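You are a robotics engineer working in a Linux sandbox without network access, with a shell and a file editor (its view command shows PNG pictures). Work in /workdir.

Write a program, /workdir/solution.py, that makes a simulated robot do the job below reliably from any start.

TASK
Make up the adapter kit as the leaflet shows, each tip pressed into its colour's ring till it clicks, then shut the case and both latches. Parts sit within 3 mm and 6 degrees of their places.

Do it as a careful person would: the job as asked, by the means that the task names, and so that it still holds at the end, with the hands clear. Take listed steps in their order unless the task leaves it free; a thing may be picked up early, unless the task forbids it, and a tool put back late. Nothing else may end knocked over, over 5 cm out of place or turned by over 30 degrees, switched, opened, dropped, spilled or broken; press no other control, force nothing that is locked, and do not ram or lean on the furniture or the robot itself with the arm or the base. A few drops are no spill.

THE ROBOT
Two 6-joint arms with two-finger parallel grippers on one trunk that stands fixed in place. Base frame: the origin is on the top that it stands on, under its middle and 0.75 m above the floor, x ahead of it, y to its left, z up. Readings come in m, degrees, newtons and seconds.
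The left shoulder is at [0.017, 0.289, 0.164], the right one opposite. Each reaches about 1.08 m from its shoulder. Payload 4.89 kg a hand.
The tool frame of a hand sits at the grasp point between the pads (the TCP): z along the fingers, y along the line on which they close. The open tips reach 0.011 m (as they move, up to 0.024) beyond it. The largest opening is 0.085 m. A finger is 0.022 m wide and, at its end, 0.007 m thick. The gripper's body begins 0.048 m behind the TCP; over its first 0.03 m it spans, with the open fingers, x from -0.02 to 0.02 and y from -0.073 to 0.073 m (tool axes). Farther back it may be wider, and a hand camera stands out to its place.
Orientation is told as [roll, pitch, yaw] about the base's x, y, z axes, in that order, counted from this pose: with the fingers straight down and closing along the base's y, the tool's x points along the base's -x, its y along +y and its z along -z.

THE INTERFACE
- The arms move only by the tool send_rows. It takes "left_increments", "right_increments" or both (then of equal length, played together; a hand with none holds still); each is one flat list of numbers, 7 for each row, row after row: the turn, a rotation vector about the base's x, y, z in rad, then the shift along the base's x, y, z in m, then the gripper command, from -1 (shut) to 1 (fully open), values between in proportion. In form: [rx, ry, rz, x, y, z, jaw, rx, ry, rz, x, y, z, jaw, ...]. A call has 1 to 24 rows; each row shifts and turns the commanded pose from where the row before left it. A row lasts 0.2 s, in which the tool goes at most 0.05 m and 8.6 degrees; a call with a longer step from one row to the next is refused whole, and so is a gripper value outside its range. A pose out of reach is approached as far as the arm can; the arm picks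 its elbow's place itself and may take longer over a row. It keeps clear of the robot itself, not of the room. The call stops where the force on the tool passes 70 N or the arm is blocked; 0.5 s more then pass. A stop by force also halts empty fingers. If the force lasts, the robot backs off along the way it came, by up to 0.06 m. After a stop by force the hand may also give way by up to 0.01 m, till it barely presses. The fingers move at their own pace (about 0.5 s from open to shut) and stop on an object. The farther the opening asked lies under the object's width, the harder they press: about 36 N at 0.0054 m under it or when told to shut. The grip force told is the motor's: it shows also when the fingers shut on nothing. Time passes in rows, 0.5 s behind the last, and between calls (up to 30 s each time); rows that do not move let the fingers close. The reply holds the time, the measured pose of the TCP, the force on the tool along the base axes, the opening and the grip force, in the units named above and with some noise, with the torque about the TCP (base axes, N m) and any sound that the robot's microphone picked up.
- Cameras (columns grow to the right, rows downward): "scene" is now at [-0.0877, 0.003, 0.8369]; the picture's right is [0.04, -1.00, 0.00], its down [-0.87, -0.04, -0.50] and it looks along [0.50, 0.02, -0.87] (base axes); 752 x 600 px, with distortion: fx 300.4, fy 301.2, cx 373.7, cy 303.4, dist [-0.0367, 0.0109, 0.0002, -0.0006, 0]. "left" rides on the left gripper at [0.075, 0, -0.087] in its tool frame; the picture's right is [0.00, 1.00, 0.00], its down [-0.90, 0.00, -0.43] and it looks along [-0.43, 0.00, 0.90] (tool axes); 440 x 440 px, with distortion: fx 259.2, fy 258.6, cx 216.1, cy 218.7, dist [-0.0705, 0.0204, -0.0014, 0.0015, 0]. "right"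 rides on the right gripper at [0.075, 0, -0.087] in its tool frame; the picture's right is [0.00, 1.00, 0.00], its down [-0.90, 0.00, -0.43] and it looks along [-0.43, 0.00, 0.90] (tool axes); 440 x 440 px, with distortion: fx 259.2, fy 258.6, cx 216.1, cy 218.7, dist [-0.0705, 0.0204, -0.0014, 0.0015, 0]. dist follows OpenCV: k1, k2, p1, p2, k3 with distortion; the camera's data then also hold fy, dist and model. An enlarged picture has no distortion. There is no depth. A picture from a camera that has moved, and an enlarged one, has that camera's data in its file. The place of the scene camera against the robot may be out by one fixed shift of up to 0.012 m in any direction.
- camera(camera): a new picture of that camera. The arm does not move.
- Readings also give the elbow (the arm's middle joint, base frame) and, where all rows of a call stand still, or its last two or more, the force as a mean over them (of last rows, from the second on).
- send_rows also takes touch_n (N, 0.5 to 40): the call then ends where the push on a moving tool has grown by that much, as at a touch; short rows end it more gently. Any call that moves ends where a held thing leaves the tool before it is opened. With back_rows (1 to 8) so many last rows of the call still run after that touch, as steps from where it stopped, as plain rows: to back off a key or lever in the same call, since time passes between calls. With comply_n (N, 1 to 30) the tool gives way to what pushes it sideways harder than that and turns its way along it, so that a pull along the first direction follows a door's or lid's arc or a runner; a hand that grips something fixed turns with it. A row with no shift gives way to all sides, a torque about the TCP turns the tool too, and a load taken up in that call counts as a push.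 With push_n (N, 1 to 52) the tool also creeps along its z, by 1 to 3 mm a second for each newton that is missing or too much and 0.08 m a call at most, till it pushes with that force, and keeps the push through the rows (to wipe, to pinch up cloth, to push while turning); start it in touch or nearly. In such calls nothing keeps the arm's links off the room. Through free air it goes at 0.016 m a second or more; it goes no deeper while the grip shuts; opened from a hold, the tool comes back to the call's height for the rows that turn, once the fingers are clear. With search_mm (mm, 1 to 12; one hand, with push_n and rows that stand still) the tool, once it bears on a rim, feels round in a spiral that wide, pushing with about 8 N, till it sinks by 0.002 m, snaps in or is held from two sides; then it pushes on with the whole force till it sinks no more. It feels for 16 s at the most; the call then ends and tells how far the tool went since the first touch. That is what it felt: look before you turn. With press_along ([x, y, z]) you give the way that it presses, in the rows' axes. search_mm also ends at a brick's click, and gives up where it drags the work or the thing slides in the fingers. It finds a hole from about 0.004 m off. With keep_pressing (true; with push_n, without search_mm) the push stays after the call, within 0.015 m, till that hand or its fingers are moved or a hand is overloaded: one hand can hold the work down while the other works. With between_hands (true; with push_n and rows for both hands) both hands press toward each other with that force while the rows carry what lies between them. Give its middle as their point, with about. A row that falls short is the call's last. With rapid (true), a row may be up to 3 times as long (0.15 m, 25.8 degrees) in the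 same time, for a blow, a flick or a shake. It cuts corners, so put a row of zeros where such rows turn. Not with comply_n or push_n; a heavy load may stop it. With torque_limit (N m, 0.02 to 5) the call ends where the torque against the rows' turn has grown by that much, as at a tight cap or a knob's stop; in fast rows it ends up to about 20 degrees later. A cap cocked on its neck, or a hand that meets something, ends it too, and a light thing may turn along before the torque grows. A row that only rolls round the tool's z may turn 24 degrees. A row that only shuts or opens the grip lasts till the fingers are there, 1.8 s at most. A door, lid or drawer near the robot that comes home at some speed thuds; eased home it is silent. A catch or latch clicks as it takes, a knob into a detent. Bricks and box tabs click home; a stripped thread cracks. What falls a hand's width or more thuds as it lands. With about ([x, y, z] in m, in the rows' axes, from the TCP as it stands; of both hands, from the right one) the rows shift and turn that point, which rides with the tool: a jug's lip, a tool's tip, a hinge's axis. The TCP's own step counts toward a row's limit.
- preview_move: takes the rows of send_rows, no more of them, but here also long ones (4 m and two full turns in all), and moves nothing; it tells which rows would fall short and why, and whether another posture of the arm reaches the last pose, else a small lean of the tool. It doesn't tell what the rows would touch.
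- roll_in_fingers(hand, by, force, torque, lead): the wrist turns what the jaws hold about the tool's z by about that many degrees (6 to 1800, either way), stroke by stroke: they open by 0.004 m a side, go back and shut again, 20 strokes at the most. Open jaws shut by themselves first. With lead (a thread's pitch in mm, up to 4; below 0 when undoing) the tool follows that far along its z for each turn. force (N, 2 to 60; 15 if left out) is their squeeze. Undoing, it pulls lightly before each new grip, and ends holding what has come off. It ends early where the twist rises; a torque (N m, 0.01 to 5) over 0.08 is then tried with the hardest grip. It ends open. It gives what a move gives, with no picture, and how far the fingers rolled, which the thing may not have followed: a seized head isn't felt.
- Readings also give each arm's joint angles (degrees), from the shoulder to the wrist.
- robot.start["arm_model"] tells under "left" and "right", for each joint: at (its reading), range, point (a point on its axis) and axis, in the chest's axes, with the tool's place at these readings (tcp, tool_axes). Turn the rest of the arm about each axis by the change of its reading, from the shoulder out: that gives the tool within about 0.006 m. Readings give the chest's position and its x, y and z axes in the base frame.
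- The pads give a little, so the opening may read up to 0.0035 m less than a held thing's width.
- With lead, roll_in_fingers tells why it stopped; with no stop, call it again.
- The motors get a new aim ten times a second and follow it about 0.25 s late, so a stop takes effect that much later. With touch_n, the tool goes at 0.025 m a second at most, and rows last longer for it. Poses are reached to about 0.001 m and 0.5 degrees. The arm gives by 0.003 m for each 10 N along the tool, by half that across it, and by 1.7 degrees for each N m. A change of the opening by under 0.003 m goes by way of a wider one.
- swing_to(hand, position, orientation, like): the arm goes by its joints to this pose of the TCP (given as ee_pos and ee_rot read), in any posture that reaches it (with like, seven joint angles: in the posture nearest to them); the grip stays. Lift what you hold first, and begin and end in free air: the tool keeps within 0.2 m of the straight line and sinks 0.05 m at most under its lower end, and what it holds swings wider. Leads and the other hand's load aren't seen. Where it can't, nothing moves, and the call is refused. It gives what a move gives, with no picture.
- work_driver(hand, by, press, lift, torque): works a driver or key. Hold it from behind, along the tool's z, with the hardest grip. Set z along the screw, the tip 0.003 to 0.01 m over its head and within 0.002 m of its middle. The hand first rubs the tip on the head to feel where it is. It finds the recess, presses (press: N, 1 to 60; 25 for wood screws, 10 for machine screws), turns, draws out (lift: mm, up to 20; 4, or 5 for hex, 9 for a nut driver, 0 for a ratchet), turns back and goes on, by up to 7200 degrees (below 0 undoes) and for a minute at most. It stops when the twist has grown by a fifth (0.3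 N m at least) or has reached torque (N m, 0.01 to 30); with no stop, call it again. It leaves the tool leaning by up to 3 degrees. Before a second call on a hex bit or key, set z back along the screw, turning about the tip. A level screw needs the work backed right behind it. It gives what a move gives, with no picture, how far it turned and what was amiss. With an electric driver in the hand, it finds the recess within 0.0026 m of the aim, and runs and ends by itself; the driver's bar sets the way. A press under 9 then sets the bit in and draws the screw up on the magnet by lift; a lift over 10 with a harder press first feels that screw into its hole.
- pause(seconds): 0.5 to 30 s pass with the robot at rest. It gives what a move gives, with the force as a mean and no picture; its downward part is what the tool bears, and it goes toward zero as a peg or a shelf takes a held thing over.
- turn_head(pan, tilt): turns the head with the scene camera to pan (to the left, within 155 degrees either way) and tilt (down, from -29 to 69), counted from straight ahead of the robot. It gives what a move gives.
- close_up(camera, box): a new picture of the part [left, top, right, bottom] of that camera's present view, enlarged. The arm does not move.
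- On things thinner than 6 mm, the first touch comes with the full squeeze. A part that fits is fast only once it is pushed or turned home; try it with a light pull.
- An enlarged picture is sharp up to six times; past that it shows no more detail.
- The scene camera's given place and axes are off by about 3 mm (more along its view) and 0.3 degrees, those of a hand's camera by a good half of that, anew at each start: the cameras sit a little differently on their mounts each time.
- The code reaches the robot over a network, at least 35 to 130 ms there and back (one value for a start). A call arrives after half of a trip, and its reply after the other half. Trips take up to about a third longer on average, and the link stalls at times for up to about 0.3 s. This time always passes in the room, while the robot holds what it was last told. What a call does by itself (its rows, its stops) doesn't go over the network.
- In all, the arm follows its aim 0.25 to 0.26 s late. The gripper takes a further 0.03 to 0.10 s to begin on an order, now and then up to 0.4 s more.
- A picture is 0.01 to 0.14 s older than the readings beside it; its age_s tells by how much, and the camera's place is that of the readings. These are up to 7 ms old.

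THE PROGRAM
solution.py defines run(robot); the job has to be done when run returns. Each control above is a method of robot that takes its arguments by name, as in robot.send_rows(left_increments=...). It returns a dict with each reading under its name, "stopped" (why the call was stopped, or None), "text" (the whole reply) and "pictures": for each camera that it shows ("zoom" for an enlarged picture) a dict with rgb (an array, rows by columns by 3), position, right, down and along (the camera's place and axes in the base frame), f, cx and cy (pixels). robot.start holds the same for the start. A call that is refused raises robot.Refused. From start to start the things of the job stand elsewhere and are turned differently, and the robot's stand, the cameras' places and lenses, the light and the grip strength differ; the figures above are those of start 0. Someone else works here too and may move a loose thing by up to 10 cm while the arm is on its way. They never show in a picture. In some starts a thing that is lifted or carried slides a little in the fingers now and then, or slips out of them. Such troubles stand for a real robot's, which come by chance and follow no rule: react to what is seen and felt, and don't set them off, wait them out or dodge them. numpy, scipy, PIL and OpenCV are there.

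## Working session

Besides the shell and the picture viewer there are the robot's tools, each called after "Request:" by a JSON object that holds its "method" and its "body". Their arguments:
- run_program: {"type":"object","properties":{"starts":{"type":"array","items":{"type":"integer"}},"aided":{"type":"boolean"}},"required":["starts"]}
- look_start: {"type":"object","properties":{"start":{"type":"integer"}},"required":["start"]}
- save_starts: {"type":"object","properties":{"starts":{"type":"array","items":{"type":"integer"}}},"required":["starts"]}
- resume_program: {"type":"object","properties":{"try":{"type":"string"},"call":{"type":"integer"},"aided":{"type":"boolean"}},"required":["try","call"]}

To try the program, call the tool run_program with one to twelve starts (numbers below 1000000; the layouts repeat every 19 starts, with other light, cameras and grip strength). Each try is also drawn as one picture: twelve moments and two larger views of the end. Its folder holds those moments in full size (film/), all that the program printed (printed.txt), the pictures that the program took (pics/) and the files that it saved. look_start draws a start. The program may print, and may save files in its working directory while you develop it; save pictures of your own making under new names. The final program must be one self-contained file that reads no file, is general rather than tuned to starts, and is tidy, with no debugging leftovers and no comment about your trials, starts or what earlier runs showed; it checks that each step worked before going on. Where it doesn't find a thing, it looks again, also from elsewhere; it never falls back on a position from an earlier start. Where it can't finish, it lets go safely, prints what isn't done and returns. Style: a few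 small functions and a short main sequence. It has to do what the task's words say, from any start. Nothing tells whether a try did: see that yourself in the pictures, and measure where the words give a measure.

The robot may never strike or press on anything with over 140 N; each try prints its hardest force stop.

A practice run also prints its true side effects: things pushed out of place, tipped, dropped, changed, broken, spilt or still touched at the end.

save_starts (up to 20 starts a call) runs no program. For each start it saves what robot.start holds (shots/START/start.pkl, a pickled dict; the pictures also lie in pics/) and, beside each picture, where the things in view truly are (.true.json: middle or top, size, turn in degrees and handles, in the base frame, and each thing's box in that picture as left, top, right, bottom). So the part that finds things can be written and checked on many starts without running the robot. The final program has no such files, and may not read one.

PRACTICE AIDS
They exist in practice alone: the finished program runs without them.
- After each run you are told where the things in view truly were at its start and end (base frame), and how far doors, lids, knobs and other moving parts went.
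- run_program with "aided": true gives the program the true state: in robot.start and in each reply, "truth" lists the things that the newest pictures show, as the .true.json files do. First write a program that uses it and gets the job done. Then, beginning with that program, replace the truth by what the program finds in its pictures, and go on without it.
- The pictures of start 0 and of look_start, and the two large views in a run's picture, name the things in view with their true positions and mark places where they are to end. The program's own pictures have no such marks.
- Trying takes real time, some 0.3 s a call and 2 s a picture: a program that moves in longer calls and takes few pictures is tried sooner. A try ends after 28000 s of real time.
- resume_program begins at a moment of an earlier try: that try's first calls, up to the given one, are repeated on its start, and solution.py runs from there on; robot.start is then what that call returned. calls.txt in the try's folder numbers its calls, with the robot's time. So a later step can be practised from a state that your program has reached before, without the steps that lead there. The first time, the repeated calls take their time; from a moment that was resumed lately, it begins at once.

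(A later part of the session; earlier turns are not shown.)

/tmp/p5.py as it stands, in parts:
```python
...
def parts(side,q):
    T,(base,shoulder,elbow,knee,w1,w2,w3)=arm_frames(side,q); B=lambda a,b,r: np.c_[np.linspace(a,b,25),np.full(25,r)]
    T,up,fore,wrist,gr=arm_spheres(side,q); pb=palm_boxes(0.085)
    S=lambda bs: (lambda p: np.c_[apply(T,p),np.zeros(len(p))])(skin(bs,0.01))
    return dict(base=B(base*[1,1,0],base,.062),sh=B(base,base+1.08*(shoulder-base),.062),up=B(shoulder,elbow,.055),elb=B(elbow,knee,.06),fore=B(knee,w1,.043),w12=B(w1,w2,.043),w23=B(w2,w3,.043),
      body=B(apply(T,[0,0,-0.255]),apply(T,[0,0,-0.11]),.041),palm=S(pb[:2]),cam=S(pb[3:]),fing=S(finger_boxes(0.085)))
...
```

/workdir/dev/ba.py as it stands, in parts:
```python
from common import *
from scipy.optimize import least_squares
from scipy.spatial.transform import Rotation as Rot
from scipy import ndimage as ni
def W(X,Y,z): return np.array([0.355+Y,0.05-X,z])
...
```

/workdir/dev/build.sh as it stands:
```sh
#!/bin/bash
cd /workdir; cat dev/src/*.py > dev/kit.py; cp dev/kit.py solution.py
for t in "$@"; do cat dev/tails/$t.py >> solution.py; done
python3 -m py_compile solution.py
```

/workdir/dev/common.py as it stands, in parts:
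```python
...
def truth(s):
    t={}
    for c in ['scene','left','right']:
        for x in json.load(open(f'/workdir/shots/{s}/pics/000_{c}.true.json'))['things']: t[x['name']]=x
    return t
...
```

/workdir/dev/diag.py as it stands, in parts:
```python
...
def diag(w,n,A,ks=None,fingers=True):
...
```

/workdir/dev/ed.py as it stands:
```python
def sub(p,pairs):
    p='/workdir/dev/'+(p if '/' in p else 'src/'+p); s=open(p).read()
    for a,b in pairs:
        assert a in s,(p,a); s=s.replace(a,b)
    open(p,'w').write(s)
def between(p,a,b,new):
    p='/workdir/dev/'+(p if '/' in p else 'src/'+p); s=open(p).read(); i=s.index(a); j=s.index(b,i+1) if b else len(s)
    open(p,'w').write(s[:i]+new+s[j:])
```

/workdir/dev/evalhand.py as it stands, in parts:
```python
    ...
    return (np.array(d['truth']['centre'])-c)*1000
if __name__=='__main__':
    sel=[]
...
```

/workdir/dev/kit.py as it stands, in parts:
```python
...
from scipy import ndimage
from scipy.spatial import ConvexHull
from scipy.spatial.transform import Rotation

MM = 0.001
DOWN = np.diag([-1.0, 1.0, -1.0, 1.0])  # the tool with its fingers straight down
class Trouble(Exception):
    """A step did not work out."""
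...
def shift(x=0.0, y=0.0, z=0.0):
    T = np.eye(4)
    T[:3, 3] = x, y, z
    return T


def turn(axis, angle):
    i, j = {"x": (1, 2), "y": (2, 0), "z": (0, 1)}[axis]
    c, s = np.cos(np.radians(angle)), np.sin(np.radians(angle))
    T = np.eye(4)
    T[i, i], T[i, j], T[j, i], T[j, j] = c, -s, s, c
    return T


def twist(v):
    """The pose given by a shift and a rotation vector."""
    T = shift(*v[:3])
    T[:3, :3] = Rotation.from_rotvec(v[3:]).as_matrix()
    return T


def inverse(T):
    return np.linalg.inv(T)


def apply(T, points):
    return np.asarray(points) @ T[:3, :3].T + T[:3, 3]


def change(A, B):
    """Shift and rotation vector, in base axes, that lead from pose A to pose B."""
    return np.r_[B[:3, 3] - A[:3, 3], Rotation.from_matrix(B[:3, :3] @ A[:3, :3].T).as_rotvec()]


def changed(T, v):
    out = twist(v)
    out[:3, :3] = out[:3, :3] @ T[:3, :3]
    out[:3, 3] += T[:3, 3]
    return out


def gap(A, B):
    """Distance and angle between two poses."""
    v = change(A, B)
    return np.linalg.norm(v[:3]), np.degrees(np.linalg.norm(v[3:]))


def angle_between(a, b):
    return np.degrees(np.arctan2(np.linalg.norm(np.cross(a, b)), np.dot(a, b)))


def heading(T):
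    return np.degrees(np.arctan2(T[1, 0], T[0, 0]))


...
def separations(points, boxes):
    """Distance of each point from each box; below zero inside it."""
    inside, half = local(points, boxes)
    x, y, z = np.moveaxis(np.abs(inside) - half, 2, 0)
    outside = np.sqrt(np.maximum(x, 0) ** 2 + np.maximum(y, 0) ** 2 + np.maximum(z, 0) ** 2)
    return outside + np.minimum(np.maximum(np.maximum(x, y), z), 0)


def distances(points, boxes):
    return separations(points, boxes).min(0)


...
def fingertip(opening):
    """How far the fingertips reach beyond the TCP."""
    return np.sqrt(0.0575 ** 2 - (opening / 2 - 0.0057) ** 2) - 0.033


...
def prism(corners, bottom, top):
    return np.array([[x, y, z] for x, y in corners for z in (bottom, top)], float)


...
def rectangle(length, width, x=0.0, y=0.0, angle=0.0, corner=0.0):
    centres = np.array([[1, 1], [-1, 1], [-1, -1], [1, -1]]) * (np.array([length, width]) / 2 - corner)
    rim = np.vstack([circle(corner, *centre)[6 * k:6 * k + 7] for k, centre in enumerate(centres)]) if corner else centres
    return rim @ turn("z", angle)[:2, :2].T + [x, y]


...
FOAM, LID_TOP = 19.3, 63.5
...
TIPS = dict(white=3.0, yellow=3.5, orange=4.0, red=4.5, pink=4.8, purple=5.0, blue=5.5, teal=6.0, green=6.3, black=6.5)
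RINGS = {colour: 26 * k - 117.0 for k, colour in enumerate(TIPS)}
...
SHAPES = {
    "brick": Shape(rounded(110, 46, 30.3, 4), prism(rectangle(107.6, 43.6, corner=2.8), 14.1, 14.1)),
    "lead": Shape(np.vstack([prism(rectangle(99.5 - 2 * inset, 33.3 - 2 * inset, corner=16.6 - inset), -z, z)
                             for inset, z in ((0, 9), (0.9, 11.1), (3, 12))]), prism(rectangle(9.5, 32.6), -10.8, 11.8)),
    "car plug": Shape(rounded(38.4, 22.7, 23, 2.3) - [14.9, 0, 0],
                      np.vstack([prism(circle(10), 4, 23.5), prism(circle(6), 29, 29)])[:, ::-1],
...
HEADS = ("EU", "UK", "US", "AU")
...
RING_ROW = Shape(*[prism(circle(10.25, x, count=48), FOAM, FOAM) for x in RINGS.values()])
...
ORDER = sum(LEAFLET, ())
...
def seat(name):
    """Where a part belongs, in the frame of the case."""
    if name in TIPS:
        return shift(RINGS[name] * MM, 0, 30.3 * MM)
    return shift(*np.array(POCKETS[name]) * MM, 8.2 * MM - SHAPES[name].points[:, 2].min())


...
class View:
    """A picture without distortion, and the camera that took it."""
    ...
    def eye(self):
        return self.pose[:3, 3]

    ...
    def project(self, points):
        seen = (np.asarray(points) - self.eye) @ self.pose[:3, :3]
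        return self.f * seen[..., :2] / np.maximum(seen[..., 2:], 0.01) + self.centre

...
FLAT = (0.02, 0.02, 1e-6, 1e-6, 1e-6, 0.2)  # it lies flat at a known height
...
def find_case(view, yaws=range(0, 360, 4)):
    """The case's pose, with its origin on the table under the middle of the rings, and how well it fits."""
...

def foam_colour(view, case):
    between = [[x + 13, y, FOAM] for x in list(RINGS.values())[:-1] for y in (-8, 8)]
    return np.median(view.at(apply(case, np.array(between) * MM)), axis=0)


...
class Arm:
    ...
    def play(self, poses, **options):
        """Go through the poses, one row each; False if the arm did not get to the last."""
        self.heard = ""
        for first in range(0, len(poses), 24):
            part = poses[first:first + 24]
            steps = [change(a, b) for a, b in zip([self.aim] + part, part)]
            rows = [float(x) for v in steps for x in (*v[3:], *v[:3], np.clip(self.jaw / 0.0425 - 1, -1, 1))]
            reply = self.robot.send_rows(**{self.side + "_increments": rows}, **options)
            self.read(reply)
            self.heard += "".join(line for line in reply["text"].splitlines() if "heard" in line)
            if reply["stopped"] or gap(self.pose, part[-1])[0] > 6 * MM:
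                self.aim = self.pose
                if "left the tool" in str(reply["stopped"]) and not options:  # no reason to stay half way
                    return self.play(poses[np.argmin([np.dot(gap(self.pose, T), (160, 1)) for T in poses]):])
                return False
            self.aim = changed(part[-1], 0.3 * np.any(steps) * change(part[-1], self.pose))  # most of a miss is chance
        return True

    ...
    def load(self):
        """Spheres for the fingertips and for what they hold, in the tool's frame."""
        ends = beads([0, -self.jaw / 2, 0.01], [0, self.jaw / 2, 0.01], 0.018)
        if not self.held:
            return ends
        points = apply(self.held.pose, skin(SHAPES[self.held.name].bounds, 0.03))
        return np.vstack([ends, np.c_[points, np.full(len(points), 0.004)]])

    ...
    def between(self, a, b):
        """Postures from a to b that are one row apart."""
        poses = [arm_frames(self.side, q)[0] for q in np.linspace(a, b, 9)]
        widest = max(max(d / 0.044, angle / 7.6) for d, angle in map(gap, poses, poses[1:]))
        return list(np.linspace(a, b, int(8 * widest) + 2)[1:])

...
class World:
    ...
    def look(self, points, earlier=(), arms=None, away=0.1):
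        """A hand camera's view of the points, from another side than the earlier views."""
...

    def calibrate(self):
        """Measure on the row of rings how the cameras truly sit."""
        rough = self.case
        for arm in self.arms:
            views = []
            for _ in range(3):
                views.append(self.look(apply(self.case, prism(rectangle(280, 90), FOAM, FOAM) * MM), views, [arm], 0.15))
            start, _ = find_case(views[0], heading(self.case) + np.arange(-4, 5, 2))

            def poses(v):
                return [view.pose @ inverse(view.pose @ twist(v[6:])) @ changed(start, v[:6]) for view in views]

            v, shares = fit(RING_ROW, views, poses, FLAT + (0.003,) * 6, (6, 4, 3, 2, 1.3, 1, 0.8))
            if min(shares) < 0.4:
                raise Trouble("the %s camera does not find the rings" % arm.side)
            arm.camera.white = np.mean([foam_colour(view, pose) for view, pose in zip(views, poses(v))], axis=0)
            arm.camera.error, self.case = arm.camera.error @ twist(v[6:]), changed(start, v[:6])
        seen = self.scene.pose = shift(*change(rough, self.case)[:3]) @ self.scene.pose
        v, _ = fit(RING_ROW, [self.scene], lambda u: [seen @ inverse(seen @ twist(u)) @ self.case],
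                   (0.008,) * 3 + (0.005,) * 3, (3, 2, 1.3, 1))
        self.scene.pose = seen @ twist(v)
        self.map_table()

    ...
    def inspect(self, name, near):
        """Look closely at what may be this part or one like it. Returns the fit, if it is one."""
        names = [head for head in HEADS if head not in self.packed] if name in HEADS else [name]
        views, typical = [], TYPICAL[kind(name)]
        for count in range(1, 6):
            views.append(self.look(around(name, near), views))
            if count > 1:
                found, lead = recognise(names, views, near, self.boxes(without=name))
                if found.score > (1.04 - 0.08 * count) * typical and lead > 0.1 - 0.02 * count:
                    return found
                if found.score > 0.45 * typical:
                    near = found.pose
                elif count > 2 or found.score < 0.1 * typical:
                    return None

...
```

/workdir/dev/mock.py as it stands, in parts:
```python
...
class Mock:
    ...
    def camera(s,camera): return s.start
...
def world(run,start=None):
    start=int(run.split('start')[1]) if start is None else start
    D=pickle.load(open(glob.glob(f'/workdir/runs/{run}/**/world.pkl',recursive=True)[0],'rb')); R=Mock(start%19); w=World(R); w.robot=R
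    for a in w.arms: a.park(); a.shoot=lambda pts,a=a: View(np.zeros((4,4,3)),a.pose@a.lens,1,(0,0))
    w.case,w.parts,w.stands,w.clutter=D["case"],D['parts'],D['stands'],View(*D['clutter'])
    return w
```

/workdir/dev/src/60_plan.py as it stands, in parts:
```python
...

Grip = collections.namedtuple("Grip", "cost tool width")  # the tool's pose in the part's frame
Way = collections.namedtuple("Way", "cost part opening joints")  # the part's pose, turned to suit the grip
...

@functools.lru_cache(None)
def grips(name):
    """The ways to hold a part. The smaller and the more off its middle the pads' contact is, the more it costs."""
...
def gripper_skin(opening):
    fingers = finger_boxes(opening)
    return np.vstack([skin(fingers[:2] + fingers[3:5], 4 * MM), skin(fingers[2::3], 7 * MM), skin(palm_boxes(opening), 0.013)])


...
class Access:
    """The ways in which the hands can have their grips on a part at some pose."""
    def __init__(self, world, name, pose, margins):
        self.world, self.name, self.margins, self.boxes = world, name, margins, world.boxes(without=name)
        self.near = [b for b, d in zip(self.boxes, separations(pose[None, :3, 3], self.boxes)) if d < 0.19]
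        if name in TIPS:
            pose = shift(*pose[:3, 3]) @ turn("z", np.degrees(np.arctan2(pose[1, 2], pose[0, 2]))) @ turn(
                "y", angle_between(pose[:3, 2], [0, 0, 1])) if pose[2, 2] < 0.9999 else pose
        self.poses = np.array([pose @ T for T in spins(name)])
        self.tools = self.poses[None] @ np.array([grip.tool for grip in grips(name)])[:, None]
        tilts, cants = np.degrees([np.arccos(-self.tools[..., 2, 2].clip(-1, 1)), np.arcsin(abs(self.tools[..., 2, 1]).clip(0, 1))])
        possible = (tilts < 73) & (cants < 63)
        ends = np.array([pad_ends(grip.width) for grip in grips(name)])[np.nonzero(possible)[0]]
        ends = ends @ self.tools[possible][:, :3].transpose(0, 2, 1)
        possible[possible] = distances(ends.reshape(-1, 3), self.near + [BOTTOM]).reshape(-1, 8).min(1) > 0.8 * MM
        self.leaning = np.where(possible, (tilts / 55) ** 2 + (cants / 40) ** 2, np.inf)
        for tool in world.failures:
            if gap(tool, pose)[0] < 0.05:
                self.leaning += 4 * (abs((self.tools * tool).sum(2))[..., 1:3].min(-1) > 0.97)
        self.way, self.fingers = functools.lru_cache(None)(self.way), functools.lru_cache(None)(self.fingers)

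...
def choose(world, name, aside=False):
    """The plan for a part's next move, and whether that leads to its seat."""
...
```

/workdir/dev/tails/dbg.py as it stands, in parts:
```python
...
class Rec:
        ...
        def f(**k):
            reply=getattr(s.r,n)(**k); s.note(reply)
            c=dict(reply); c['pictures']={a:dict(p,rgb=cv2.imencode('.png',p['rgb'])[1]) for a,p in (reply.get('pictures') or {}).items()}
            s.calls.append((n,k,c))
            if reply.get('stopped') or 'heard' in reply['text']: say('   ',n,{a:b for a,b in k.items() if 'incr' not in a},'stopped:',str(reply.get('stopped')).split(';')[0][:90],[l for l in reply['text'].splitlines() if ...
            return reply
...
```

View /workdir/out/o.png

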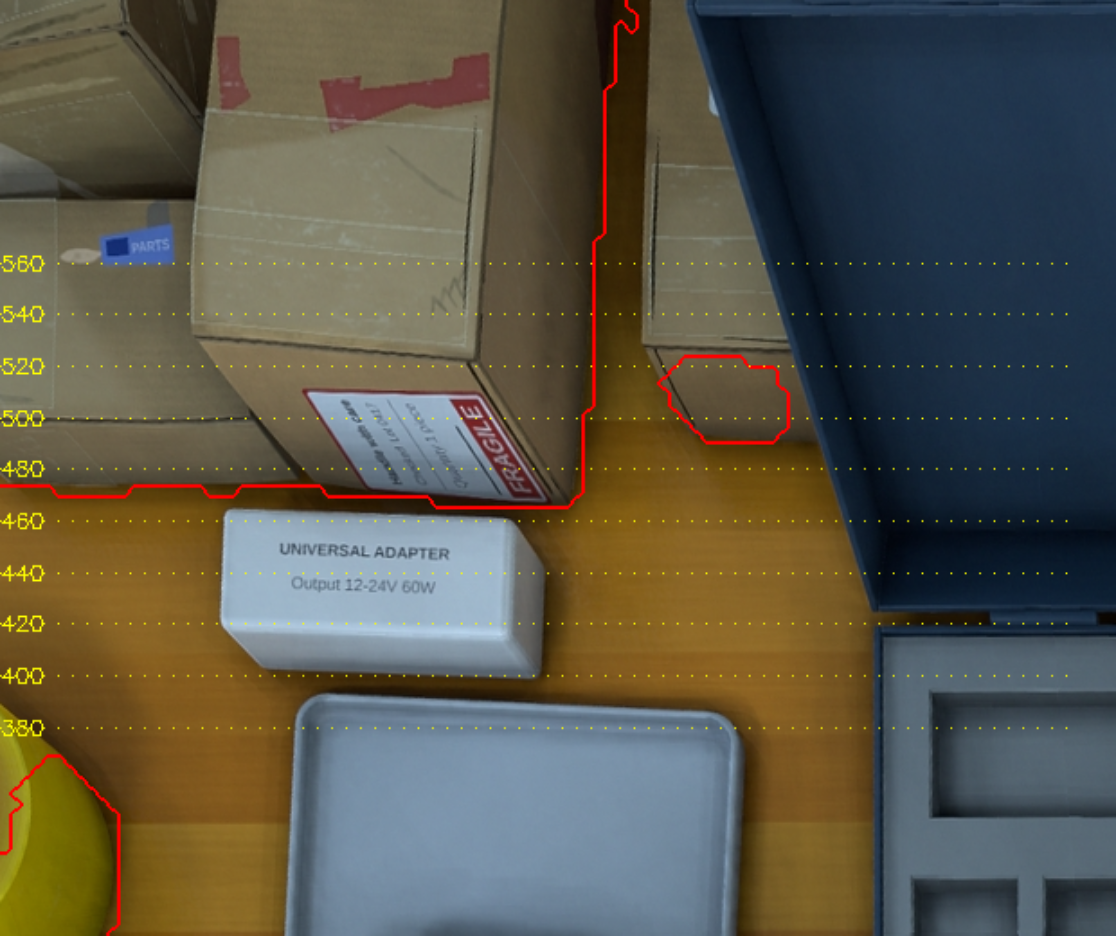

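```bash
cd /workdir/dev; cp -r src src_0830; python3 - <<'EOF'
from ed import *
sub('10_geometry.py',[("from scipy.spatial import ConvexHull\n","from scipy.optimize import least_squares\nfrom scipy.spatial import ConvexHull\n")])
sub('50_world.py',[("names = [head for head in HEADS if head not in self.packed] if name in HEADS else [name]",
 "names = [head for head in HEADS if head == name or head not in self.packed] if name in HEADS else [name]")])
sub('40_motion.py',[("if reply[\"stopped\"] or gap(self.pose, part[-1])[0] > 6 * MM:","if reply[\"stopped\"] or \"out of reach\" in reply[\"text\"] or gap(self.pose, part[-1])[0] > 15 * MM:")])
between('50_world.py','    def calibrate(self):','        seen = self.scene.pose','''    def calibrate(self):
        """Measure on the row of rings how the cameras truly sit."""
        rough, points = self.case, apply(self.case, prism(rectangle(280, 90), FOAM, FOAM) * MM)
        for arm in self.arms:
            views = []
            for count in range(1, 8):
                views.append(self.look(points, views, [arm], 0.15))
                case, error, good = find_mounting(views, self.case) if count > 2 else (None, None, [])
                if len(good) > 2:
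                    break
            else:
                raise Trouble("the %s camera does not find the rings" % arm.side)
            arm.camera.error, self.case = error, case
            arm.camera.white = np.mean([foam_colour(view, pose) for view, pose in good], axis=0)
''')
sub('34_find.py',[('''def foam_colour(view, case):''','''def find_mounting(views, near):
    """The case's pose, the error in a hand camera's mounting, and the views that agree with the case's pose in each."""
    finds = [(view, *find_case(view, heading(near) + np.arange(-4, 5, 2))) for view in views]
    views, cases, _ = zip(*[find for find in finds if find[2] > 0.2] or finds)
    spread, marks = np.array(FLAT + (0.003,) * 6), RING_ROW.points[::48]

    def poses(v):
        return [view.pose @ inverse(view.pose @ twist(v[6:])) @ changed(cases[0], v[:6]) for view in views]

    def misses(u):
        return np.r_[u, np.ravel([view.project(apply(pose, marks)) - view.project(apply(case, marks))
                                  for view, pose, case in zip(views, poses(u * spread), cases)])]

    start = least_squares(misses, np.zeros(12), loss="soft_l1").x * spread
    v, shares = fit(RING_ROW, views, lambda u: poses(start + u), spread, (3, 2, 1.3, 1, 0.8))
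    good = [(view, pose) for view, pose, share in zip(views, poses(start + v), shares) if share > 0.45]
    return changed(cases[0], (start + v)[:6]), twist((start + v)[6:]), good


def foam_colour(view, case):''')])
EOF
grep -h -o "out of reach[^.]*\." /workdir/runs/*/calls.txt | sort | uniq -c | head; grep -l "out of reach" -r /workdir/runs --include=*.txt | head -3
cat > evalcal.py <<'EOF'
import sys,replay,numpy as np,cv2
from multiprocessing import Pool
import kit
cv2.setNumThreads(1)
def one(run):
    g=replay.load(run); out=[]; f=g['fit']
    def fit(shape,views,poses,spread,*a,**k):
        r=f(shape,views,poses,spread,*a,**k)
        if len(spread)==12:
            w=g['W'][-1]; vs=[kit.View(v.rgb,v.pose,v.f,v.centre,v.covers) for v in views]
            case,err,good=kit.find_mounting(vs,w.case); old=g['twist'](r[0][6:]); t=g['R'].truth['case']
            print(run,len(good),np.round(r[1],2),'mount',np.round(kit.change(np.eye(4),err)*1000,1),'new-old',np.round(kit.change(old,err)*1000,1),'case',np.round((np.array(t['centre'])-kit.apply(case,[0,.062,0]))[:2]*1000,1),flush=True)
        return r
    g['fit']=fit; g['print']=lambda *a:None
    replay.go(g,run,quiet=True,until=25)
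Pool(2).map(one,sys.argv[1:],1)
EOF
./build.sh full dbg; export OMP_NUM_THREADS=1; python3 evalcal.py 027_start{0,1,3,4,5,6,7,8,9,10,13,16} | grep -v stop
```

```text
/workdir/runs/019_start14/printed.txt
/workdir/runs/019_start0/printed.txt
027_start0 3 [0.85 0.83 0.85] mount [ 1.3  2.5 -0.2 -0.3  0.   0.1] new-old [ 0.1  0.3  0.   0.9 -0.4 -0.1] case [-0.1  0.8]
027_start1 3 [0.72 0.63 0.74] mount [-0.1 -1.5  0.8  0.9  0.5 -0.7] new-old [-0.1  0.1  0.   0.2  0.7 -0.6] case [ 0.1 -0. ]
027_start0 3 [0.86 0.85 0.82] mount [-0.4  1.1  0.7 -0.1  0.4 -0.1] new-old [-0.   0.1  0.   0.3  0.1 -0.2] case [0.2 0.6]
027_start1 3 [0.75 0.7  0.76] mount [-1.8  0.5  0.1  0.6  1.   0.2] new-old [-0.4  0.1  0.1  0.4  1.4  0. ] case [-0.2 -0.1]
027_start3 3 [0.77 0.75 0.74] mount [-2.  -0.3 -1.3  0.2 -1.3 -0.6] new-old [ 0.1  0.1 -0.   0.2 -0.5 -0.4] case [-0.4 -0.1]
027_start4 3 [0.85 0.83 0.87] mount [-1.   0.5 -2.   0.4 -0.2 -0.8] new-old [-0.   0.   0.   0.1  0.2 -0.5] case [0.4 0. ]
027_start3 3 [0.83 0.86 0.82] mount [1.5 1.7 1.  0.8 0.8 0.7] new-old [-0.   0.2  0.   0.9  0.1  0.3] case [ 0.1 -0.1]
027_start4 3 [0.86 0.85 0.87] mount [-1.9 -0.8 -0.3 -0.5  0.   0.8] new-old [-0.1 -0.1 -0.  -0.4  0.3  0.5] case [-0.1 -0.1]
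027_start5 3 [0.85 0.85 0.86] mount [ 0.2  2.5 -2.5 -0.1  0.   0.1] new-old [ 0.1  0.2  0.   0.6 -0.3 -0. ] case [-0.7  0.4]
027_start6 3 [0.69 0.68 0.67] mount [-0.  -0.8 -3.  -0.6 -1.4 -0.1] new-old [ 0.2 -0.2 -0.  -0.6 -0.9  0.1] case [-0.5  0.5]
027_start5 3 [0.69 0.59 0.75] mount [ 2.1  0.2  2.2  0.4  0.9 -0.5] new-old [-0.1  0.1  0.   0.5  0.4 -0.6] case [-0.5  0.7]
027_start6 3 [0.85 0.83 0.82] mount [ 1.3 -0.5  1.2  0.  -0.4  0. ] new-old [ 0.1 -0.   0.  -0.1 -0.3 -0. ] case [-0.4  0.5]
027_start7 2 [0.78 0.44 0.78] mount [-0.4 -1.9  0.3 -0.3 -0.2 -0.9] new-old [ 0.  -0.2 -0.  -0.9  0.  -0.8] case [ 0.  -0.2]
027_start8 3 [0.76 0.66 0.83] mount [-1.8 -0.9 -0.7 -0.7 -0.5 -0.6] new-old [-0.  -0.1  0.  -0.5  0.1 -0.5] case [0.2 0.1]
027_start7 3 [0.8  0.71 0.84] mount [-0.7 -0.4 -2.  -0.6 -0.2  1.5] new-old [-0.  -0.1 -0.  -0.5 -0.   1. ] case [-0.9  0.3]
027_start8 3 [0.78 0.74 0.83] mount [ 0.1 -2.2 -1.6 -1.6  0.6  2.2] new-old [-0.1 -0.3 -0.  -1.   0.1  1.5] case [0.1 0.6]
027_start9 3 [0.83 0.84 0.84] mount [ 0.4 -0.8 -2.1 -0.3  0.7  0.1] new-old [-0.1 -0.3 -0.  -1.1  0.3 -0.1] case [-0.   0.1]
027_start10 3 [0.85 0.88 0.83] mount [ 1.4  1.7 -1.7 -0.2 -0.4  0.5] new-old [ 0.1  0.1  0.   0.2 -0.4  0.4] case [-0.9  0.1]
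027_start9 3 [0.83 0.09 0.21] mount [-3.2 -1.4 -1.9  1.6  0.4  0.8] new-old [-3.1 -1.2 -2.2  1.2  0.3  0.7] case [0.2 0. ]
027_start10 3 [0.85 0.87 0.84] mount [ 0.3 -0.5  0.2 -0.1  1.2  0.7] new-old [-0.1  0.1  0.   0.3  0.2  0.4] case [-0.9  0.2]
027_start13 3 [0.86 0.86 0.87] mount [-0.   0.8 -3.6 -0.5  0.2  0.4] new-old [-0.1 -0.   0.  -0.1  0.2  0.3] case [-0.4  1. ]
027_start16 3 [0.87 0.89 0.82] mount [ 0.  -1.1 -0.6 -0.8 -0.3  0.2] new-old [ 0.  -0.2 -0.  -0.6 -0.1  0.2] case [-0.1  0. ]
027_start16 3 [0.82 0.8  0.83] mount [ 0.6 -0.9  0.8  1.7 -0.4 -0.9] new-old [ 0.2  0.2  0.   0.6 -0.5 -0.7] case [-0.1 -0.5]
```

```bash
cd /workdir/dev; python3 - <<'EOF'
from ed import *
between('60_plan.py','Grip = collections','@functools.lru_cache(None)\ndef gripper_skin','''Grip = collections.namedtuple("Grip", "cost tool width askew")  # the tool's pose in the part's frame
Way = collections.namedtuple("Way", "cost part opening joints")  # the part's pose, turned to suit the grip
Plan = collections.namedtuple("Plan", "cost arm grip pick put")
Held = collections.namedtuple("Held", "name pose width source")  # the part's pose in the tool's frame
NO_PLAN = Plan(np.inf, None, None, None, None)
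TAKING, LEAVING = (0.007, 0.004, 0.0025), (0.004, 0.002)  # how far each open finger may stand off the part
PITCHES = (0, 10, 20, 30, 45, 60, 75, 90, 105, 125, 145)


def askew(name, grip, pivot, axis, angle):
    """The grip turned about a point so that the pads no longer lie flat on the part, which may then follow them."""
    tool = shift(*pivot) @ twist(np.r_[0, 0, 0, axis * np.radians(angle)]) @ shift(*-pivot) @ grip.tool
    x, y, z = apply(inverse(tool), surface(name)).T
    between = y[(abs(x) < 0.012) & (z < fingertip(grip.width) + MM)]
    if len(between) and np.ptp(between) > grip.width - 0.5 * MM:
        tool = tool @ shift(0, (between.min() + between.max()) / 2, fingertip(grip.width) - fingertip(np.ptp(between)))
        yield Grip(grip.cost + 5 + abs(angle) / 5, tool, round(np.ptp(between), 3), True)


@functools.lru_cache(None)
def surface(name):
    """Points all over a part's body, or all over a tip."""
    pieces = SHAPES[name].pieces[:2 if name in TIPS else 1]
    edges = [piece[ConvexHull(piece).simplices[:, ends]] for piece in pieces for ends in ([0, 1], [1, 2])]
    points = np.vstack([np.linspace(*edge, int(np.linalg.norm(edge[1] - edge[0]) / 0.002) + 2) for edge in np.vstack(edges)])
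    return np.unique(points.round(3), axis=0)


@functools.lru_cache(None)
def grips(name):
    """The ways to hold a part. The smaller and the more off its middle the pads' contact is, the more it costs."""
    shape, found = SHAPES[name], []
    for side in [np.eye(4), turn("x", 90) if name in TIPS else turn("z", 90)]:
        points = apply(inverse(side), shape.points if name in TIPS else shape.pieces[0]) / MM
        near, far = points[:, 1].min(), points[:, 1].max()
        if far - near > 60:
            continue
        faces = [points[abs(points[:, 1] - y) < 0.25][:, ::2] for y in (near, far)]
        low, high = np.max([f.min(0) for f in faces], axis=0), np.min([f.max(0) for f in faces], axis=0)
        face = np.stack(np.meshgrid(*[np.linspace(a, b, int(b - a) + 2) for a, b in zip(low, high)]), -1).reshape(-1, 2)
        reaches = (np.ptp(points[:, 0]) / 2 - 1.6, -5, 1, 7, 11, 17)
        depths = FOAM + 1.8 - seat(name)[2, 3] / MM + np.arange(-10.5, 15, 3.5)
        signs, width, lengthwise = (-1, 1), round(far - near, 1) * MM, side[2, 2] < 0.5
        if name in TIPS:
            depths, signs = ((-4.4,), signs) if lengthwise else (depths, (1,))
        for pitch, sign, reach, depth in itertools.product(PITCHES, signs, reaches, depths):
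            along, across = np.array([[sign * np.sin(np.radians(pitch)), -np.cos(np.radians(pitch))],
                                      [sign * np.cos(np.radians(pitch)), np.sin(np.radians(pitch))]])
            end = np.array([(low[0] + high[0]) / 2 + sign * (reach - 11 * abs(across[0])), depth + 11 * across[1]])
            bites = np.min([11 - abs((face - end) @ across), (end - face) @ along, 37 - (end - face) @ along], axis=0)
            if bites.max() > 2.4:
                touched = face[bites > 0]
                spread, (lever, level) = np.sqrt(touched.var(0).sum()), touched.mean(0)
                cost = (4 / bites.max()) ** 2 + (4 / spread) ** 2 + (lever / (spread + 3)) ** 2
                tool = side @ shift(end[0] * MM, (near + far) / 2 * MM, end[1] * MM) @ turn("y", -sign * pitch)
                grip = Grip(cost, tool @ shift(z=fingertip(width)) @ DOWN, width, False)
                pivot = apply(side, np.array([lever, (near + far) / 2, level]) * MM)
                if name in TIPS:
                    turns = [(np.eye(3)[0], angle) for angle in (20, 40) if pitch > 30 and reach == reaches[0] and not lengthwise]
                else:
                    turns = [(grip.tool[:3, 0], angle) for angle in (10, 20) if pitch <= 45]
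                found += [grip] + [g for axis, angle in turns for s in (-1, 1) for g in askew(name, grip, pivot, axis, s * angle)]
    return [grip._replace(tool=grip.tool @ turn("z", flip)) for grip in found for flip in (0, 180)]


''')
sub('60_plan.py',[("        possible = (tilts < 73) & (cants < 63)\n","        possible = (tilts < 73) & (cants < 63) & [[margins is TAKING or not grip.askew] for grip in grips(name)]\n")])
EOF
./build.sh full dbg; cat > t1.py <<'EOF'
from diag import *
import time
for n in ('brick','lead','car plug','EU','red'):
    t=time.time(); g=grips(n); print(n,len(g),sum(x.askew for x in g),len(surface(n)),round(time.time()-t,1),sorted({round(x.width*1000) for x in g}))
w=world('off/brick16',16); n='brick'
for dar in (0,0.012,0.02,0.03):
    w.daring=dar; A=Access(w,n,w.parts[n],TAKING); print(dar); t=time.time(); p,s=choose(w,n); print(p.arm and (p.cost,s,p.grip.cost,p.pick.cost,np.round(p.pick.part@p.grip.tool,3)),time.time()-t)
w=world('off/red10',10); n='red'
t=time.time(); p,s=choose(w,n); print(p.arm and (p.cost,s,p.grip,p.pick.cost,np.round(p.pick.part@p.grip.tool,3)),time.time()-t)
EOF
python3 t1.py
```

```text
brick 4650 2850 2208 0.3 [46, 47, 48, 49, 50, 51, 52, 53, 54, 55, 56, 57, 58, 59]
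lead 3924 2400 2075 0.2 [33, 34, 35, 36, 37, 38, 39, 40, 41, 42, 43, 44]
car plug 7336 4448 718 0.4 [22, 23, 24, 25, 26, 27, 28, 29, 30, 32, 38, 39, 40, 41, 42, 43, 44, 45]
EU 6248 3708 980 0.3 [34, 35, 36, 37, 38, 39, 40, 41, 42, 43, 44, 45, 46, 47]
red 1192 352 605 0.1 [12, 14, 15, 16, 17, 18, 19, 20, 21, 22, 23, 24, 25, 26, 27, 33]
0
(np.float64(15.09115707765537), False, np.float64(11.30163076482677), np.float64(2.804999671071111), array([[-0.037, -0.939,  0.342,  0.414],
       [-0.999,  0.035, -0.013,  0.434],
       [-0.   , -0.342, -0.94 ,  0.043],
       [ 0.   ,  0.   ,  0.   ,  1.   ]])) 13.25866436958313
0.012
(np.float64(14.845607965373642), False, np.float64(11.30163076482677), np.float64(2.5594932724279627), array([[-0.037, -0.939,  0.342,  0.414],
       [-0.999,  0.035, -0.013,  0.434],
       [-0.   , -0.342, -0.94 ,  0.043],
       [ 0.   ,  0.   ,  0.   ,  1.   ]])) 12.299705266952515
0.02
(np.float64(10.714841940846275), False, np.float64(7.490192032828582), np.float64(2.444670586890164), array([[ 0.037,  0.984,  0.174,  0.42 ],
       [ 0.999, -0.037, -0.006,  0.433],
       [ 0.   ,  0.174, -0.985,  0.038],
       [ 0.   ,  0.   ,  0.   ,  1.   ]])) 6.876783847808838
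0.03
(np.float64(3.230451548250759), True, np.float64(0.49019203282858237), np.float64(1.6759575241611875), array([[-0.037, -0.999,  0.   ,  0.423],
       [-0.999,  0.037,  0.   ,  0.433],
       [-0.   , -0.   , -1.   ,  0.038],
       [ 0.   ,  0.   ,  0.   ,  1.   ]])) 0.16260385513305664
None 7.146702527999878
```

```bash
cd /workdir/dev; python3 - <<'EOF'
from ed import *
between('60_plan.py','    x, y, z = apply(inverse(tool), surface(name)).T','@functools.lru_cache(None)\ndef surface','''    x, y, z = apply(inverse(tool), surface(name)).T
    between = np.flatnonzero((abs(x) < 10.5 * MM) & (z < fingertip(grip.width) - 1.5 * MM))
    contacts = between[np.argsort(y[between])][[0, -1]] if len(between) else [0, 0]
    if np.ptp(apply(inverse(grip.tool), surface(name)[contacts])[:, 1]) > grip.width - 1.2 * MM:  # both on its flanks
        width = np.ptp(y[contacts]).round(3)
        tool = tool @ shift(0, y[contacts].mean(), fingertip(grip.width) - fingertip(width))
        yield Grip(grip.cost + 5 + abs(angle) / 5, tool, width, True)


''')
EOF
./build.sh full dbg; cat > t1.py <<'EOF'
from diag import *
import time
for n in ('brick','lead','car plug','EU','red'):
    t=time.time(); g=grips(n); print(n,len(g),sum(x.askew for x in g),len(surface(n)),round(time.time()-t,1),sorted({round(x.width*1000) for x in g}))
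w=world('off/brick16',16); n='brick'
for dar in (0,0.012,0.02):
    w.daring=dar; A=Access(w,n,w.parts[n],TAKING); print(dar); t=time.time(); p,s=choose(w,n); print(p.arm and (p.cost,s,p.grip.cost,p.pick.cost,np.round(p.pick.part@p.grip.tool,3)),time.time()-t)
w=world('off/red10',10); n='red'
A=Access(w,n,w.parts[n],TAKING); print(np.isfinite(A.leaning).sum()); diag(w,n,A)
print(np.round(inverse(w.case)@w.parts[n],4))
for k,sp in np.argwhere(np.isfinite(A.leaning)):
    T=A.tools[k,sp]; wd=grips(n)[k].width
    def g(op,boxes): 
        s=separations(apply(T,gripper_skin(op)),boxes); return round(s.min()*1000,1)
    print(k,sp,round(grips(n)[k].cost,1),wd,round(angle_between(T[:3,2],[0,0,-1])),g(wd,A.near),g(wd+0.005,A.near))
EOF
python3 t1.py | head -80
```

```text
brick 4588 2788 2208 0.3 [44, 45, 46, 47, 48, 49, 50, 51, 52, 53, 54, 55, 56, 57, 58]
lead 3696 2172 2075 0.2 [33, 34, 35, 36, 37, 38, 39, 40, 41, 42]
car plug 6844 3956 718 0.4 [21, 22, 23, 24, 25, 26, 27, 28, 29, 30, 31, 38, 39, 40, 41, 42, 43, 44, 45]
EU 5932 3392 980 0.3 [32, 33, 34, 35, 36, 37, 38, 39, 40, 41, 42, 43, 44, 45]
red 1152 312 605 0.1 [12, 13, 14, 15, 16, 17, 18, 19, 20, 21, 22, 23, 24, 33]
0
(np.float64(17.04623430453124), False, np.float64(10.346783148413426), np.float64(5.526983035191414), array([[-0.035, -0.935,  0.354,  0.416],
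       [-0.939,  0.152,  0.308,  0.433],
       [-0.342, -0.321, -0.883,  0.043],
       [ 0.   ,  0.   ,  0.   ,  1.   ]])) 12.968338966369629
0.012
(np.float64(15.089270873551195), False, np.float64(10.346783148413424), np.float64(3.540961295019356), array([[-0.035, -0.943,  0.33 ,  0.416],
       [-0.939, -0.082, -0.334,  0.434],
       [ 0.342, -0.321, -0.883,  0.043],
       [ 0.   ,  0.   ,  0.   ,  1.   ]])) 13.926258325576782
0.02
(np.float64(10.632331424840004), False, np.float64(7.490192032828582), np.float64(2.3646716234722946), array([[ 0.037,  0.984,  0.174,  0.42 ],
       [ 0.999, -0.037, -0.006,  0.433],
       [ 0.   ,  0.174, -0.985,  0.038],
       [ 0.   ,  0.   ,  0.   ,  1.   ]])) 7.760131597518921
218
   left 218 ik 207 fingers 0 []
   right 218 ik 217 fingers 0 []
[[ 0.      0.4023  0.9155 -0.0473]
 [-0.     -0.9155  0.4023  0.0269]
 [ 1.     -0.     -0.      0.0252]
 [ 0.      0.      0.      1.    ]]
266 0 16.0 0.021 45 -2.3 -2.1
267 0 16.0 0.021 45 -2.3 -2.1
298 0 16.1 0.019 45 -2.5 -1.6
299 0 16.1 0.019 45 -2.5 -1.6
304 0 13.8 0.013 45 -2.4 -2.5
305 0 13.8 0.013 45 -2.4 -2.5
382 0 11.7 0.015 30 -3.5 -3.6
383 0 11.7 0.015 30 -3.5 -3.6
384 0 4.5 0.0119 30 -4.0 -4.0
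385 0 4.5 0.0119 30 -4.0 -4.0
388 0 13.5 0.014 30 -2.2 -2.1
389 0 13.5 0.014 30 -2.2 -2.1
818 0 15.8 0.019 35 -1.4 -1.9
819 0 15.8 0.019 35 -1.4 -1.9
828 0 15.6 0.021 35 -1.9 -2.9
829 0 15.6 0.021 35 -1.9 -2.9
838 0 15.6 0.023 35 -3.5 -3.2
839 0 15.6 0.023 35 -3.5 -3.2
860 0 15.9 0.019 35 -1.7 -1.3
861 0 15.9 0.019 35 -1.7 -1.3
910 0 13.7 0.013 55 -1.3 -1.6
911 0 13.7 0.013 55 -1.3 -1.6
920 0 15.9 0.019 55 -1.1 -1.6
921 0 15.9 0.019 55 -1.1 -1.6
952 0 15.6 0.023 55 -3.3 -3.2
953 0 15.6 0.023 55 -3.3 -3.2
996 18 3.8 0.033 0 -1.7 -1.3
997 18 3.8 0.033 0 -1.7 -1.3
998 14 6.3 0.033 60 -11.5 -11.5
998 15 6.3 0.033 45 -1.1 -1.3
998 16 6.3 0.033 30 -0.7 -1.5
999 14 6.3 0.033 60 -0.4 -1.1
999 15 6.3 0.033 45 -0.5 -1.3
999 16 6.3 0.033 30 -0.7 -1.5
1000 18 3.7 0.033 0 -1.7 -1.2
1001 18 3.7 0.033 0 -1.7 -1.2
1008 22 6.3 0.033 60 -0.5 -1.4
1009 22 6.3 0.033 60 -0.5 -1.4
1014 18 3.7 0.033 0 -1.7 -1.9
1015 18 3.7 0.033 0 -1.7 -1.9
1016 15 5.3 0.033 35 0.1 -1.3
1016 16 5.3 0.033 20 0.3 -1.0
1016 17 5.3 0.033 5 -0.1 -1.1
1016 18 5.3 0.033 10 0.1 -1.3
1017 15 5.3 0.033 35 0.1 -1.3
1017 16 5.3 0.033 20 0.3 -1.0
1017 17 5.3 0.033 5 -0.1 -1.1
1017 18 5.3 0.033 10 0.1 -1.3
1020 16 4.8 0.033 20 -0.5 -1.5
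1020 17 4.8 0.033 5 0.6 -1.3
1020 18 4.8 0.033 10 0.5 -1.2
1021 16 4.8 0.033 20 -0.5 -1.5
1021 17 4.8 0.033 5 0.6 -1.3
```

```bash
cd /workdir/dev; python3 - <<'EOF'
from ed import *
sub('60_plan.py',[("(z < fingertip(grip.width) - 1.5 * MM)","(z < fingertip(grip.width) - 2.3 * MM)"),
("        reaches = (np.ptp(points[:, 0]) / 2 - 1.6, -5, 1, 7, 11, 17)\n","        reaches = (np.ptp(points[:, 0]) / 2 - 1.6, -5, 2.5 if name in TIPS else 1, 7, 11, 17)\n"),
("""                if name in TIPS:
                    turns = [(np.eye(3)[0], angle) for angle in (20, 40) if pitch > 30 and reach == reaches[0] and not lengthwise]
                else:
                    turns = [(grip.tool[:3, 0], angle) for angle in (10, 20) if pitch <= 45]
""","""                if name not in TIPS:
                    turns = [(grip.tool[:3, 0], angle) for angle in (10, 20) if pitch <= 45]
                elif lengthwise:
                    turns = [(grip.tool[:3, 2], angle) for angle in (12, 25, 40) if pitch <= 30]
                else:
                    turns = [(np.eye(3)[0], angle) for angle in (12, 25, 40) if pitch > 30 and reach < 5]
""")])
EOF
./build.sh full dbg; cat > mcdrop.py <<'EOF'
"Monte Carlo: a tip dropped in the case"
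import sys,time
from mock import *
from multiprocessing import Pool
cv2.setNumThreads(1)
def scene(seed):
    rng=np.random.default_rng(seed); s=[0,1,2,4,6,8,3,10][seed%8]; w=world(f'off/{s}',s); n=ORDER[7+rng.integers(10)]
    for m in ORDER[:ORDER.index(n)]: w.parts[m]=w.case@seat(m)
    boxes=w.boxes(without=n); pts=kit.surface(n)
    while 1:
        c=w.case@shift(RINGS[n]*MM+rng.normal()*0.025,rng.uniform(-0.03,0.04),0.0253)@turn('z',rng.uniform(0,360))@turn('y',90)
        for _ in range(60):
            P=apply(c,pts); P=P[P[:,2]>0.0205]; d=distances(P,boxes)
            if d.min()>-0.0001: break
            T=[changed(c,np.r_[rng.normal(size=2)*0.0007,0,0,0,rng.normal()*0.05]) for _ in range(8)]
            c=max(T,key=lambda t:np.minimum(distances(apply(t,pts[::3])[apply(t,pts[::3])[:,2]>0.0205],boxes),0).sum())
        else: continue
        l=inverse(w.case)@c
        if abs(l[0,3])<0.135 and l[1,3]>-0.028: break
    w.parts[n]=c; return w,n,l
def one(seed):
    w,n,l=scene(seed); t=time.time(); p,s=choose(w,n)
    print(seed,n,np.round(l[:2,3]*1000),round(np.degrees(np.arctan2(l[1,2],l[0,2]))),p.arm and (round(p.grip.cost,1),round(p.pick.cost,1),p.grip.width,p.grip.askew,s),round(time.time()-t),flush=True); return bool(p.arm)
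if __name__=='__main__':
    r=Pool(2).map(one,range(int(sys.argv[1]),int(sys.argv[2])),1); print(np.mean(r))
EOF
export OMP_NUM_THREADS=1; python3 t1.py | head -16; python3 mcdrop.py 0 80 | sed 's/np.float64//g'
```

```text
brick 4450 2650 2208 0.3 [44, 45, 46, 47, 48, 49, 50, 51, 52, 53, 54, 55, 56, 57]
lead 3684 2160 2075 0.2 [33, 34, 35, 36, 37, 38, 39, 40, 41, 42]
car plug 6584 3696 718 0.4 [21, 22, 23, 24, 25, 26, 27, 28, 29, 30, 38, 39, 40, 41, 42, 43, 44, 45]
EU 5740 3200 980 0.3 [32, 33, 34, 35, 36, 37, 38, 39, 40, 41, 42, 43, 44, 45]
red 2040 1090 605 0.1 [12, 13, 14, 15, 16, 17, 18, 19, 20, 21, 22, 23, 24, 30, 31, 32, 33, 34, 35]
0
(np.float64(57.32660283999243), False, np.float64(48.99838823191719), np.float64(6.719305003166046), array([[ 0.026,  0.93 ,  0.366,  0.418],
       [ 0.707, -0.277,  0.651,  0.465],
       [ 0.707,  0.242, -0.664,  0.042],
       [ 0.   ,  0.   ,  0.   ,  1.   ]])) 18.06988835334778
0.012
(np.float64(16.475779472484), False, np.float64(11.388826420138962), np.float64(3.30134156834717), array([[ 0.026,  0.93 ,  0.366,  0.416],
       [ 0.707, -0.277,  0.651,  0.428],
       [ 0.707,  0.242, -0.664,  0.042],
       [ 0.   ,  0.   ,  0.   ,  1.   ]])) 17.856142044067383
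0.02
0 blue [37. 16.] -31 ((3.1), (4.8), (0.0119), False, True) 2
1 white [-96. -20.] -18 ((8.0), (1.8), (0.033), False, False) 6
2 blue [26. 24.] 35 ((5.4), (6.8), (0.0119), False, False) 7
3 blue [-25.  26.] -164 ((10.6), (3.9), (0.035), True, False) 7
5 green [58.  6.] 103 ((2.7), (2.5), (0.0119), False, True) 1
4 teal [62. 29.] 30 ((10.3), (2.8), (0.035), True, False) 7
6 white [-74. -11.] 130 ((14.3), (3.6), (0.014), True, False) 5
8 teal [32. -8.] -76 ((2.7), (2.8), (0.0119), False, True) 2
9 white [-111.   12.] -80 ((1.5), (2.4), (0.0119), False, False) 3
7 purple [20. 22.] 72 ((8.8), (5.2), (0.016), True, False) 10
10 teal [47. 22.] 51 ((2.5), (4.7), (0.0119), False, False) 7
11 red [-5. 13.] 3 ((3.7), (1.7), (0.033), False, False) 6
12 green [120. -16.] 50 ((2.6), (2.4), (0.033), False, False) 5
14 red [-64.  17.] -47 ((2.0), (1.5), (0.0119), False, False) 2
13 blue [-35.  23.] 103 ((8.9), (4.0), (0.015), True, False) 7
16 black [121.  17.] 117 ((2.7), (2.9), (0.0119), False, True) 1
17 teal [73.  7.] 127 ((4.5), (2.7), (0.0119), False, True) 2
18 blue [ 11. -10.] 30 ((4.8), (4.1), (0.0119), False, True) 3
15 purple [25. 14.] 45 ((3.6), (4.0), (0.033), False, False) 9
19 black [117.  17.] -117 ((2.7), (2.4), (0.0119), False, True) 2
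20 blue [ 69. -21.] -172 ((3.1), (2.0), (0.033), False, False) 5
21 yellow [-53.  20.] 32 ((15.6), (2.5), (0.034), True, False) 5
23 pink [-11. -18.] 32 ((4.5), (4.0), (0.0119), False, True) 1
22 teal [ 35. -17.] -136 ((2.4), (1.8), (0.0119), False, False) 4
24 yellow [-82.  10.] -178 ((2.0), (2.2), (0.0119), False, False) 4
25 black [117. -15.] 132 ((2.7), (2.6), (0.0119), False, True) 2
26 blue [20. 12.] 48 ((3.1), (5.7), (0.0119), False, True) 2
27 pink [ -4. -15.] -82 ((3.1), (3.8), (0.0119), False, True) 2
28 green [94. 24.] 12 ((2.2), (1.7), (0.033), False, False) 4
29 purple [14.  6.] 95 ((2.8), (2.5), (0.0119), False, False) 8
30 red [-50.  28.] 3 ((4.1), (2.3), (0.033), False, False) 5
31 black [124.  17.] 170 ((4.6), (4.4), (0.0119), False, True) 3
32 blue [55. -7.] 119 ((3.1), (1.9), (0.033), False, False) 5
34 pink [-44. -13.] -126 ((1.8), (1.4), (0.0119), False, False) 1
33 blue [18. 26.] 121 ((9.1), (2.5), (0.0119), False, False) 8
35 red [-21.  27.] -12 ((11.5), (1.9), (0.035), True, False) 6
36 yellow [-99.  23.] 147 ((5.4), (8.1), (0.0119), False, False) 7
37 red [-32. -21.] -15 ((4.0), (2.0), (0.033), False, False) 5
38 orange [-63.  26.] 16 ((5.5), (5.1), (0.033), False, False) 5
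39 purple [-10.  21.] 113 ((11.4), (2.3), (0.021), True, False) 8
40 black [91. 31.] 16 ((2.6), (2.8), (0.033), False, False) 5
41 green [102. -17.] -35 ((2.6), (1.5), (0.033), False, False) 3
42 pink [-36.  23.] -87 ((3.2), (3.6), (0.0119), False, True) 1
43 black [119.  10.] 141 ((2.7), (2.5), (0.0119), False, True) 2
44 green [94. -2.] -11 ((1.4), (1.4), (0.0119), False, False) 2
46 black [134. -11.] -84 ((2.5), (2.1), (0.033), False, False) 3
47 pink [-11.   3.] 37 ((2.7), (2.3), (0.0119), False, True) 1
45 purple [-0. 18.] -39 ((11.7), (3.1), (0.013), True, False) 9
49 pink [22. -3.] -135 ((2.7), (2.5), (0.0119), False, True) 1
48 red [-0.  5.] -94 ((11.8), (3.0), (0.018), True, False) 6
51 yellow [-107.  -12.] 80 ((2.7), (2.5), (0.0119), False, True) 1
50 teal [53.  8.] -10 ((2.7), (2.6), (0.0119), False, True) 2
53 teal [45. -7.] -24 ((3.1), (4.1), (0.0119), False, True) 2
54 yellow [-97. -21.] -168 ((4.9), (2.6), (0.0119), False, True) 1
52 purple [19.  6.] 2 ((1.4), (2.0), (0.0119), False, False) 6
55 purple [-0. 13.] -133 ((1.4), (2.9), (0.0119), False, False) 7
56 yellow [-118.   24.] 150 ((8.6), (1.7), (0.033), False, False) 5
58 black [119. -13.] 75 ((2.7), (3.3), (0.0119), False, True) 1
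57 pink [-0. 22.] 125 ((1.8), (2.8), (0.0119), False, False) 5
59 teal [104. -18.] 145 ((11.8), (2.7), (0.035), True, False) 5
60 red [-47. -23.] 3 ((3.9), (2.0), (0.033), False, False) 5
61 white [-110.   13.] -111 ((11.5), (3.4), (0.019), True, False) 5
63 white [-59. -16.] -178 ((8.0), (2.2), (0.033), False, False) 5
64 black [ 84. -23.] -5 ((2.3), (1.7), (0.033), False, False) 3
62 white [-88. -12.] 23 ((17.9), (3.7), (0.034), True, False) 11
65 red [-34.  -4.] 82 ((4.2), (2.0), (0.033), False, False) 6
66 purple [-11. -18.] -152 ((3.6), (2.4), (0.033), False, False) 7
67 teal [65.  6.] 107 ((4.5), (3.6), (0.0119), False, True) 2
69 pink [-6. 13.] -106 ((3.2), (3.6), (0.0119), False, True) 2
70 green [66. -7.] -13 ((4.5), (4.8), (0.0119), False, True) 1
68 white [-95.  17.] -135 ((14.4), (3.2), (0.024), True, False) 5
71 purple [27. 20.] -144 ((13.6), (4.3), (0.032), True, False) 8
72 purple [ 12. -14.] 41 ((2.6), (3.6), (0.0119), False, False) 7
73 blue [ 58. -11.] -11 ((3.1), (2.1), (0.033), False, False) 6
74 red [-33.  15.] -124 ((4.3), (4.5), (0.0119), False, False) 5
76 black [106.   3.] -127 ((3.2), (3.7), (0.0119), False, True) 2
77 pink [-27. -13.] 120 ((2.7), (2.2), (0.0119), False, True) 1
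75 green [101.  16.] -114 ((11.0), (2.1), (0.019), True, False) 6
78 teal [75.  6.] -59 ((1.8), (1.5), (0.0119), False, False) 2
79 red [-61.  28.] 1 ((4.1), (1.8), (0.033), False, False) 4
1.0Exception ignored on flushing sys.stdout:
BrokenPipeError: [Errno 32] Broken pipe
```

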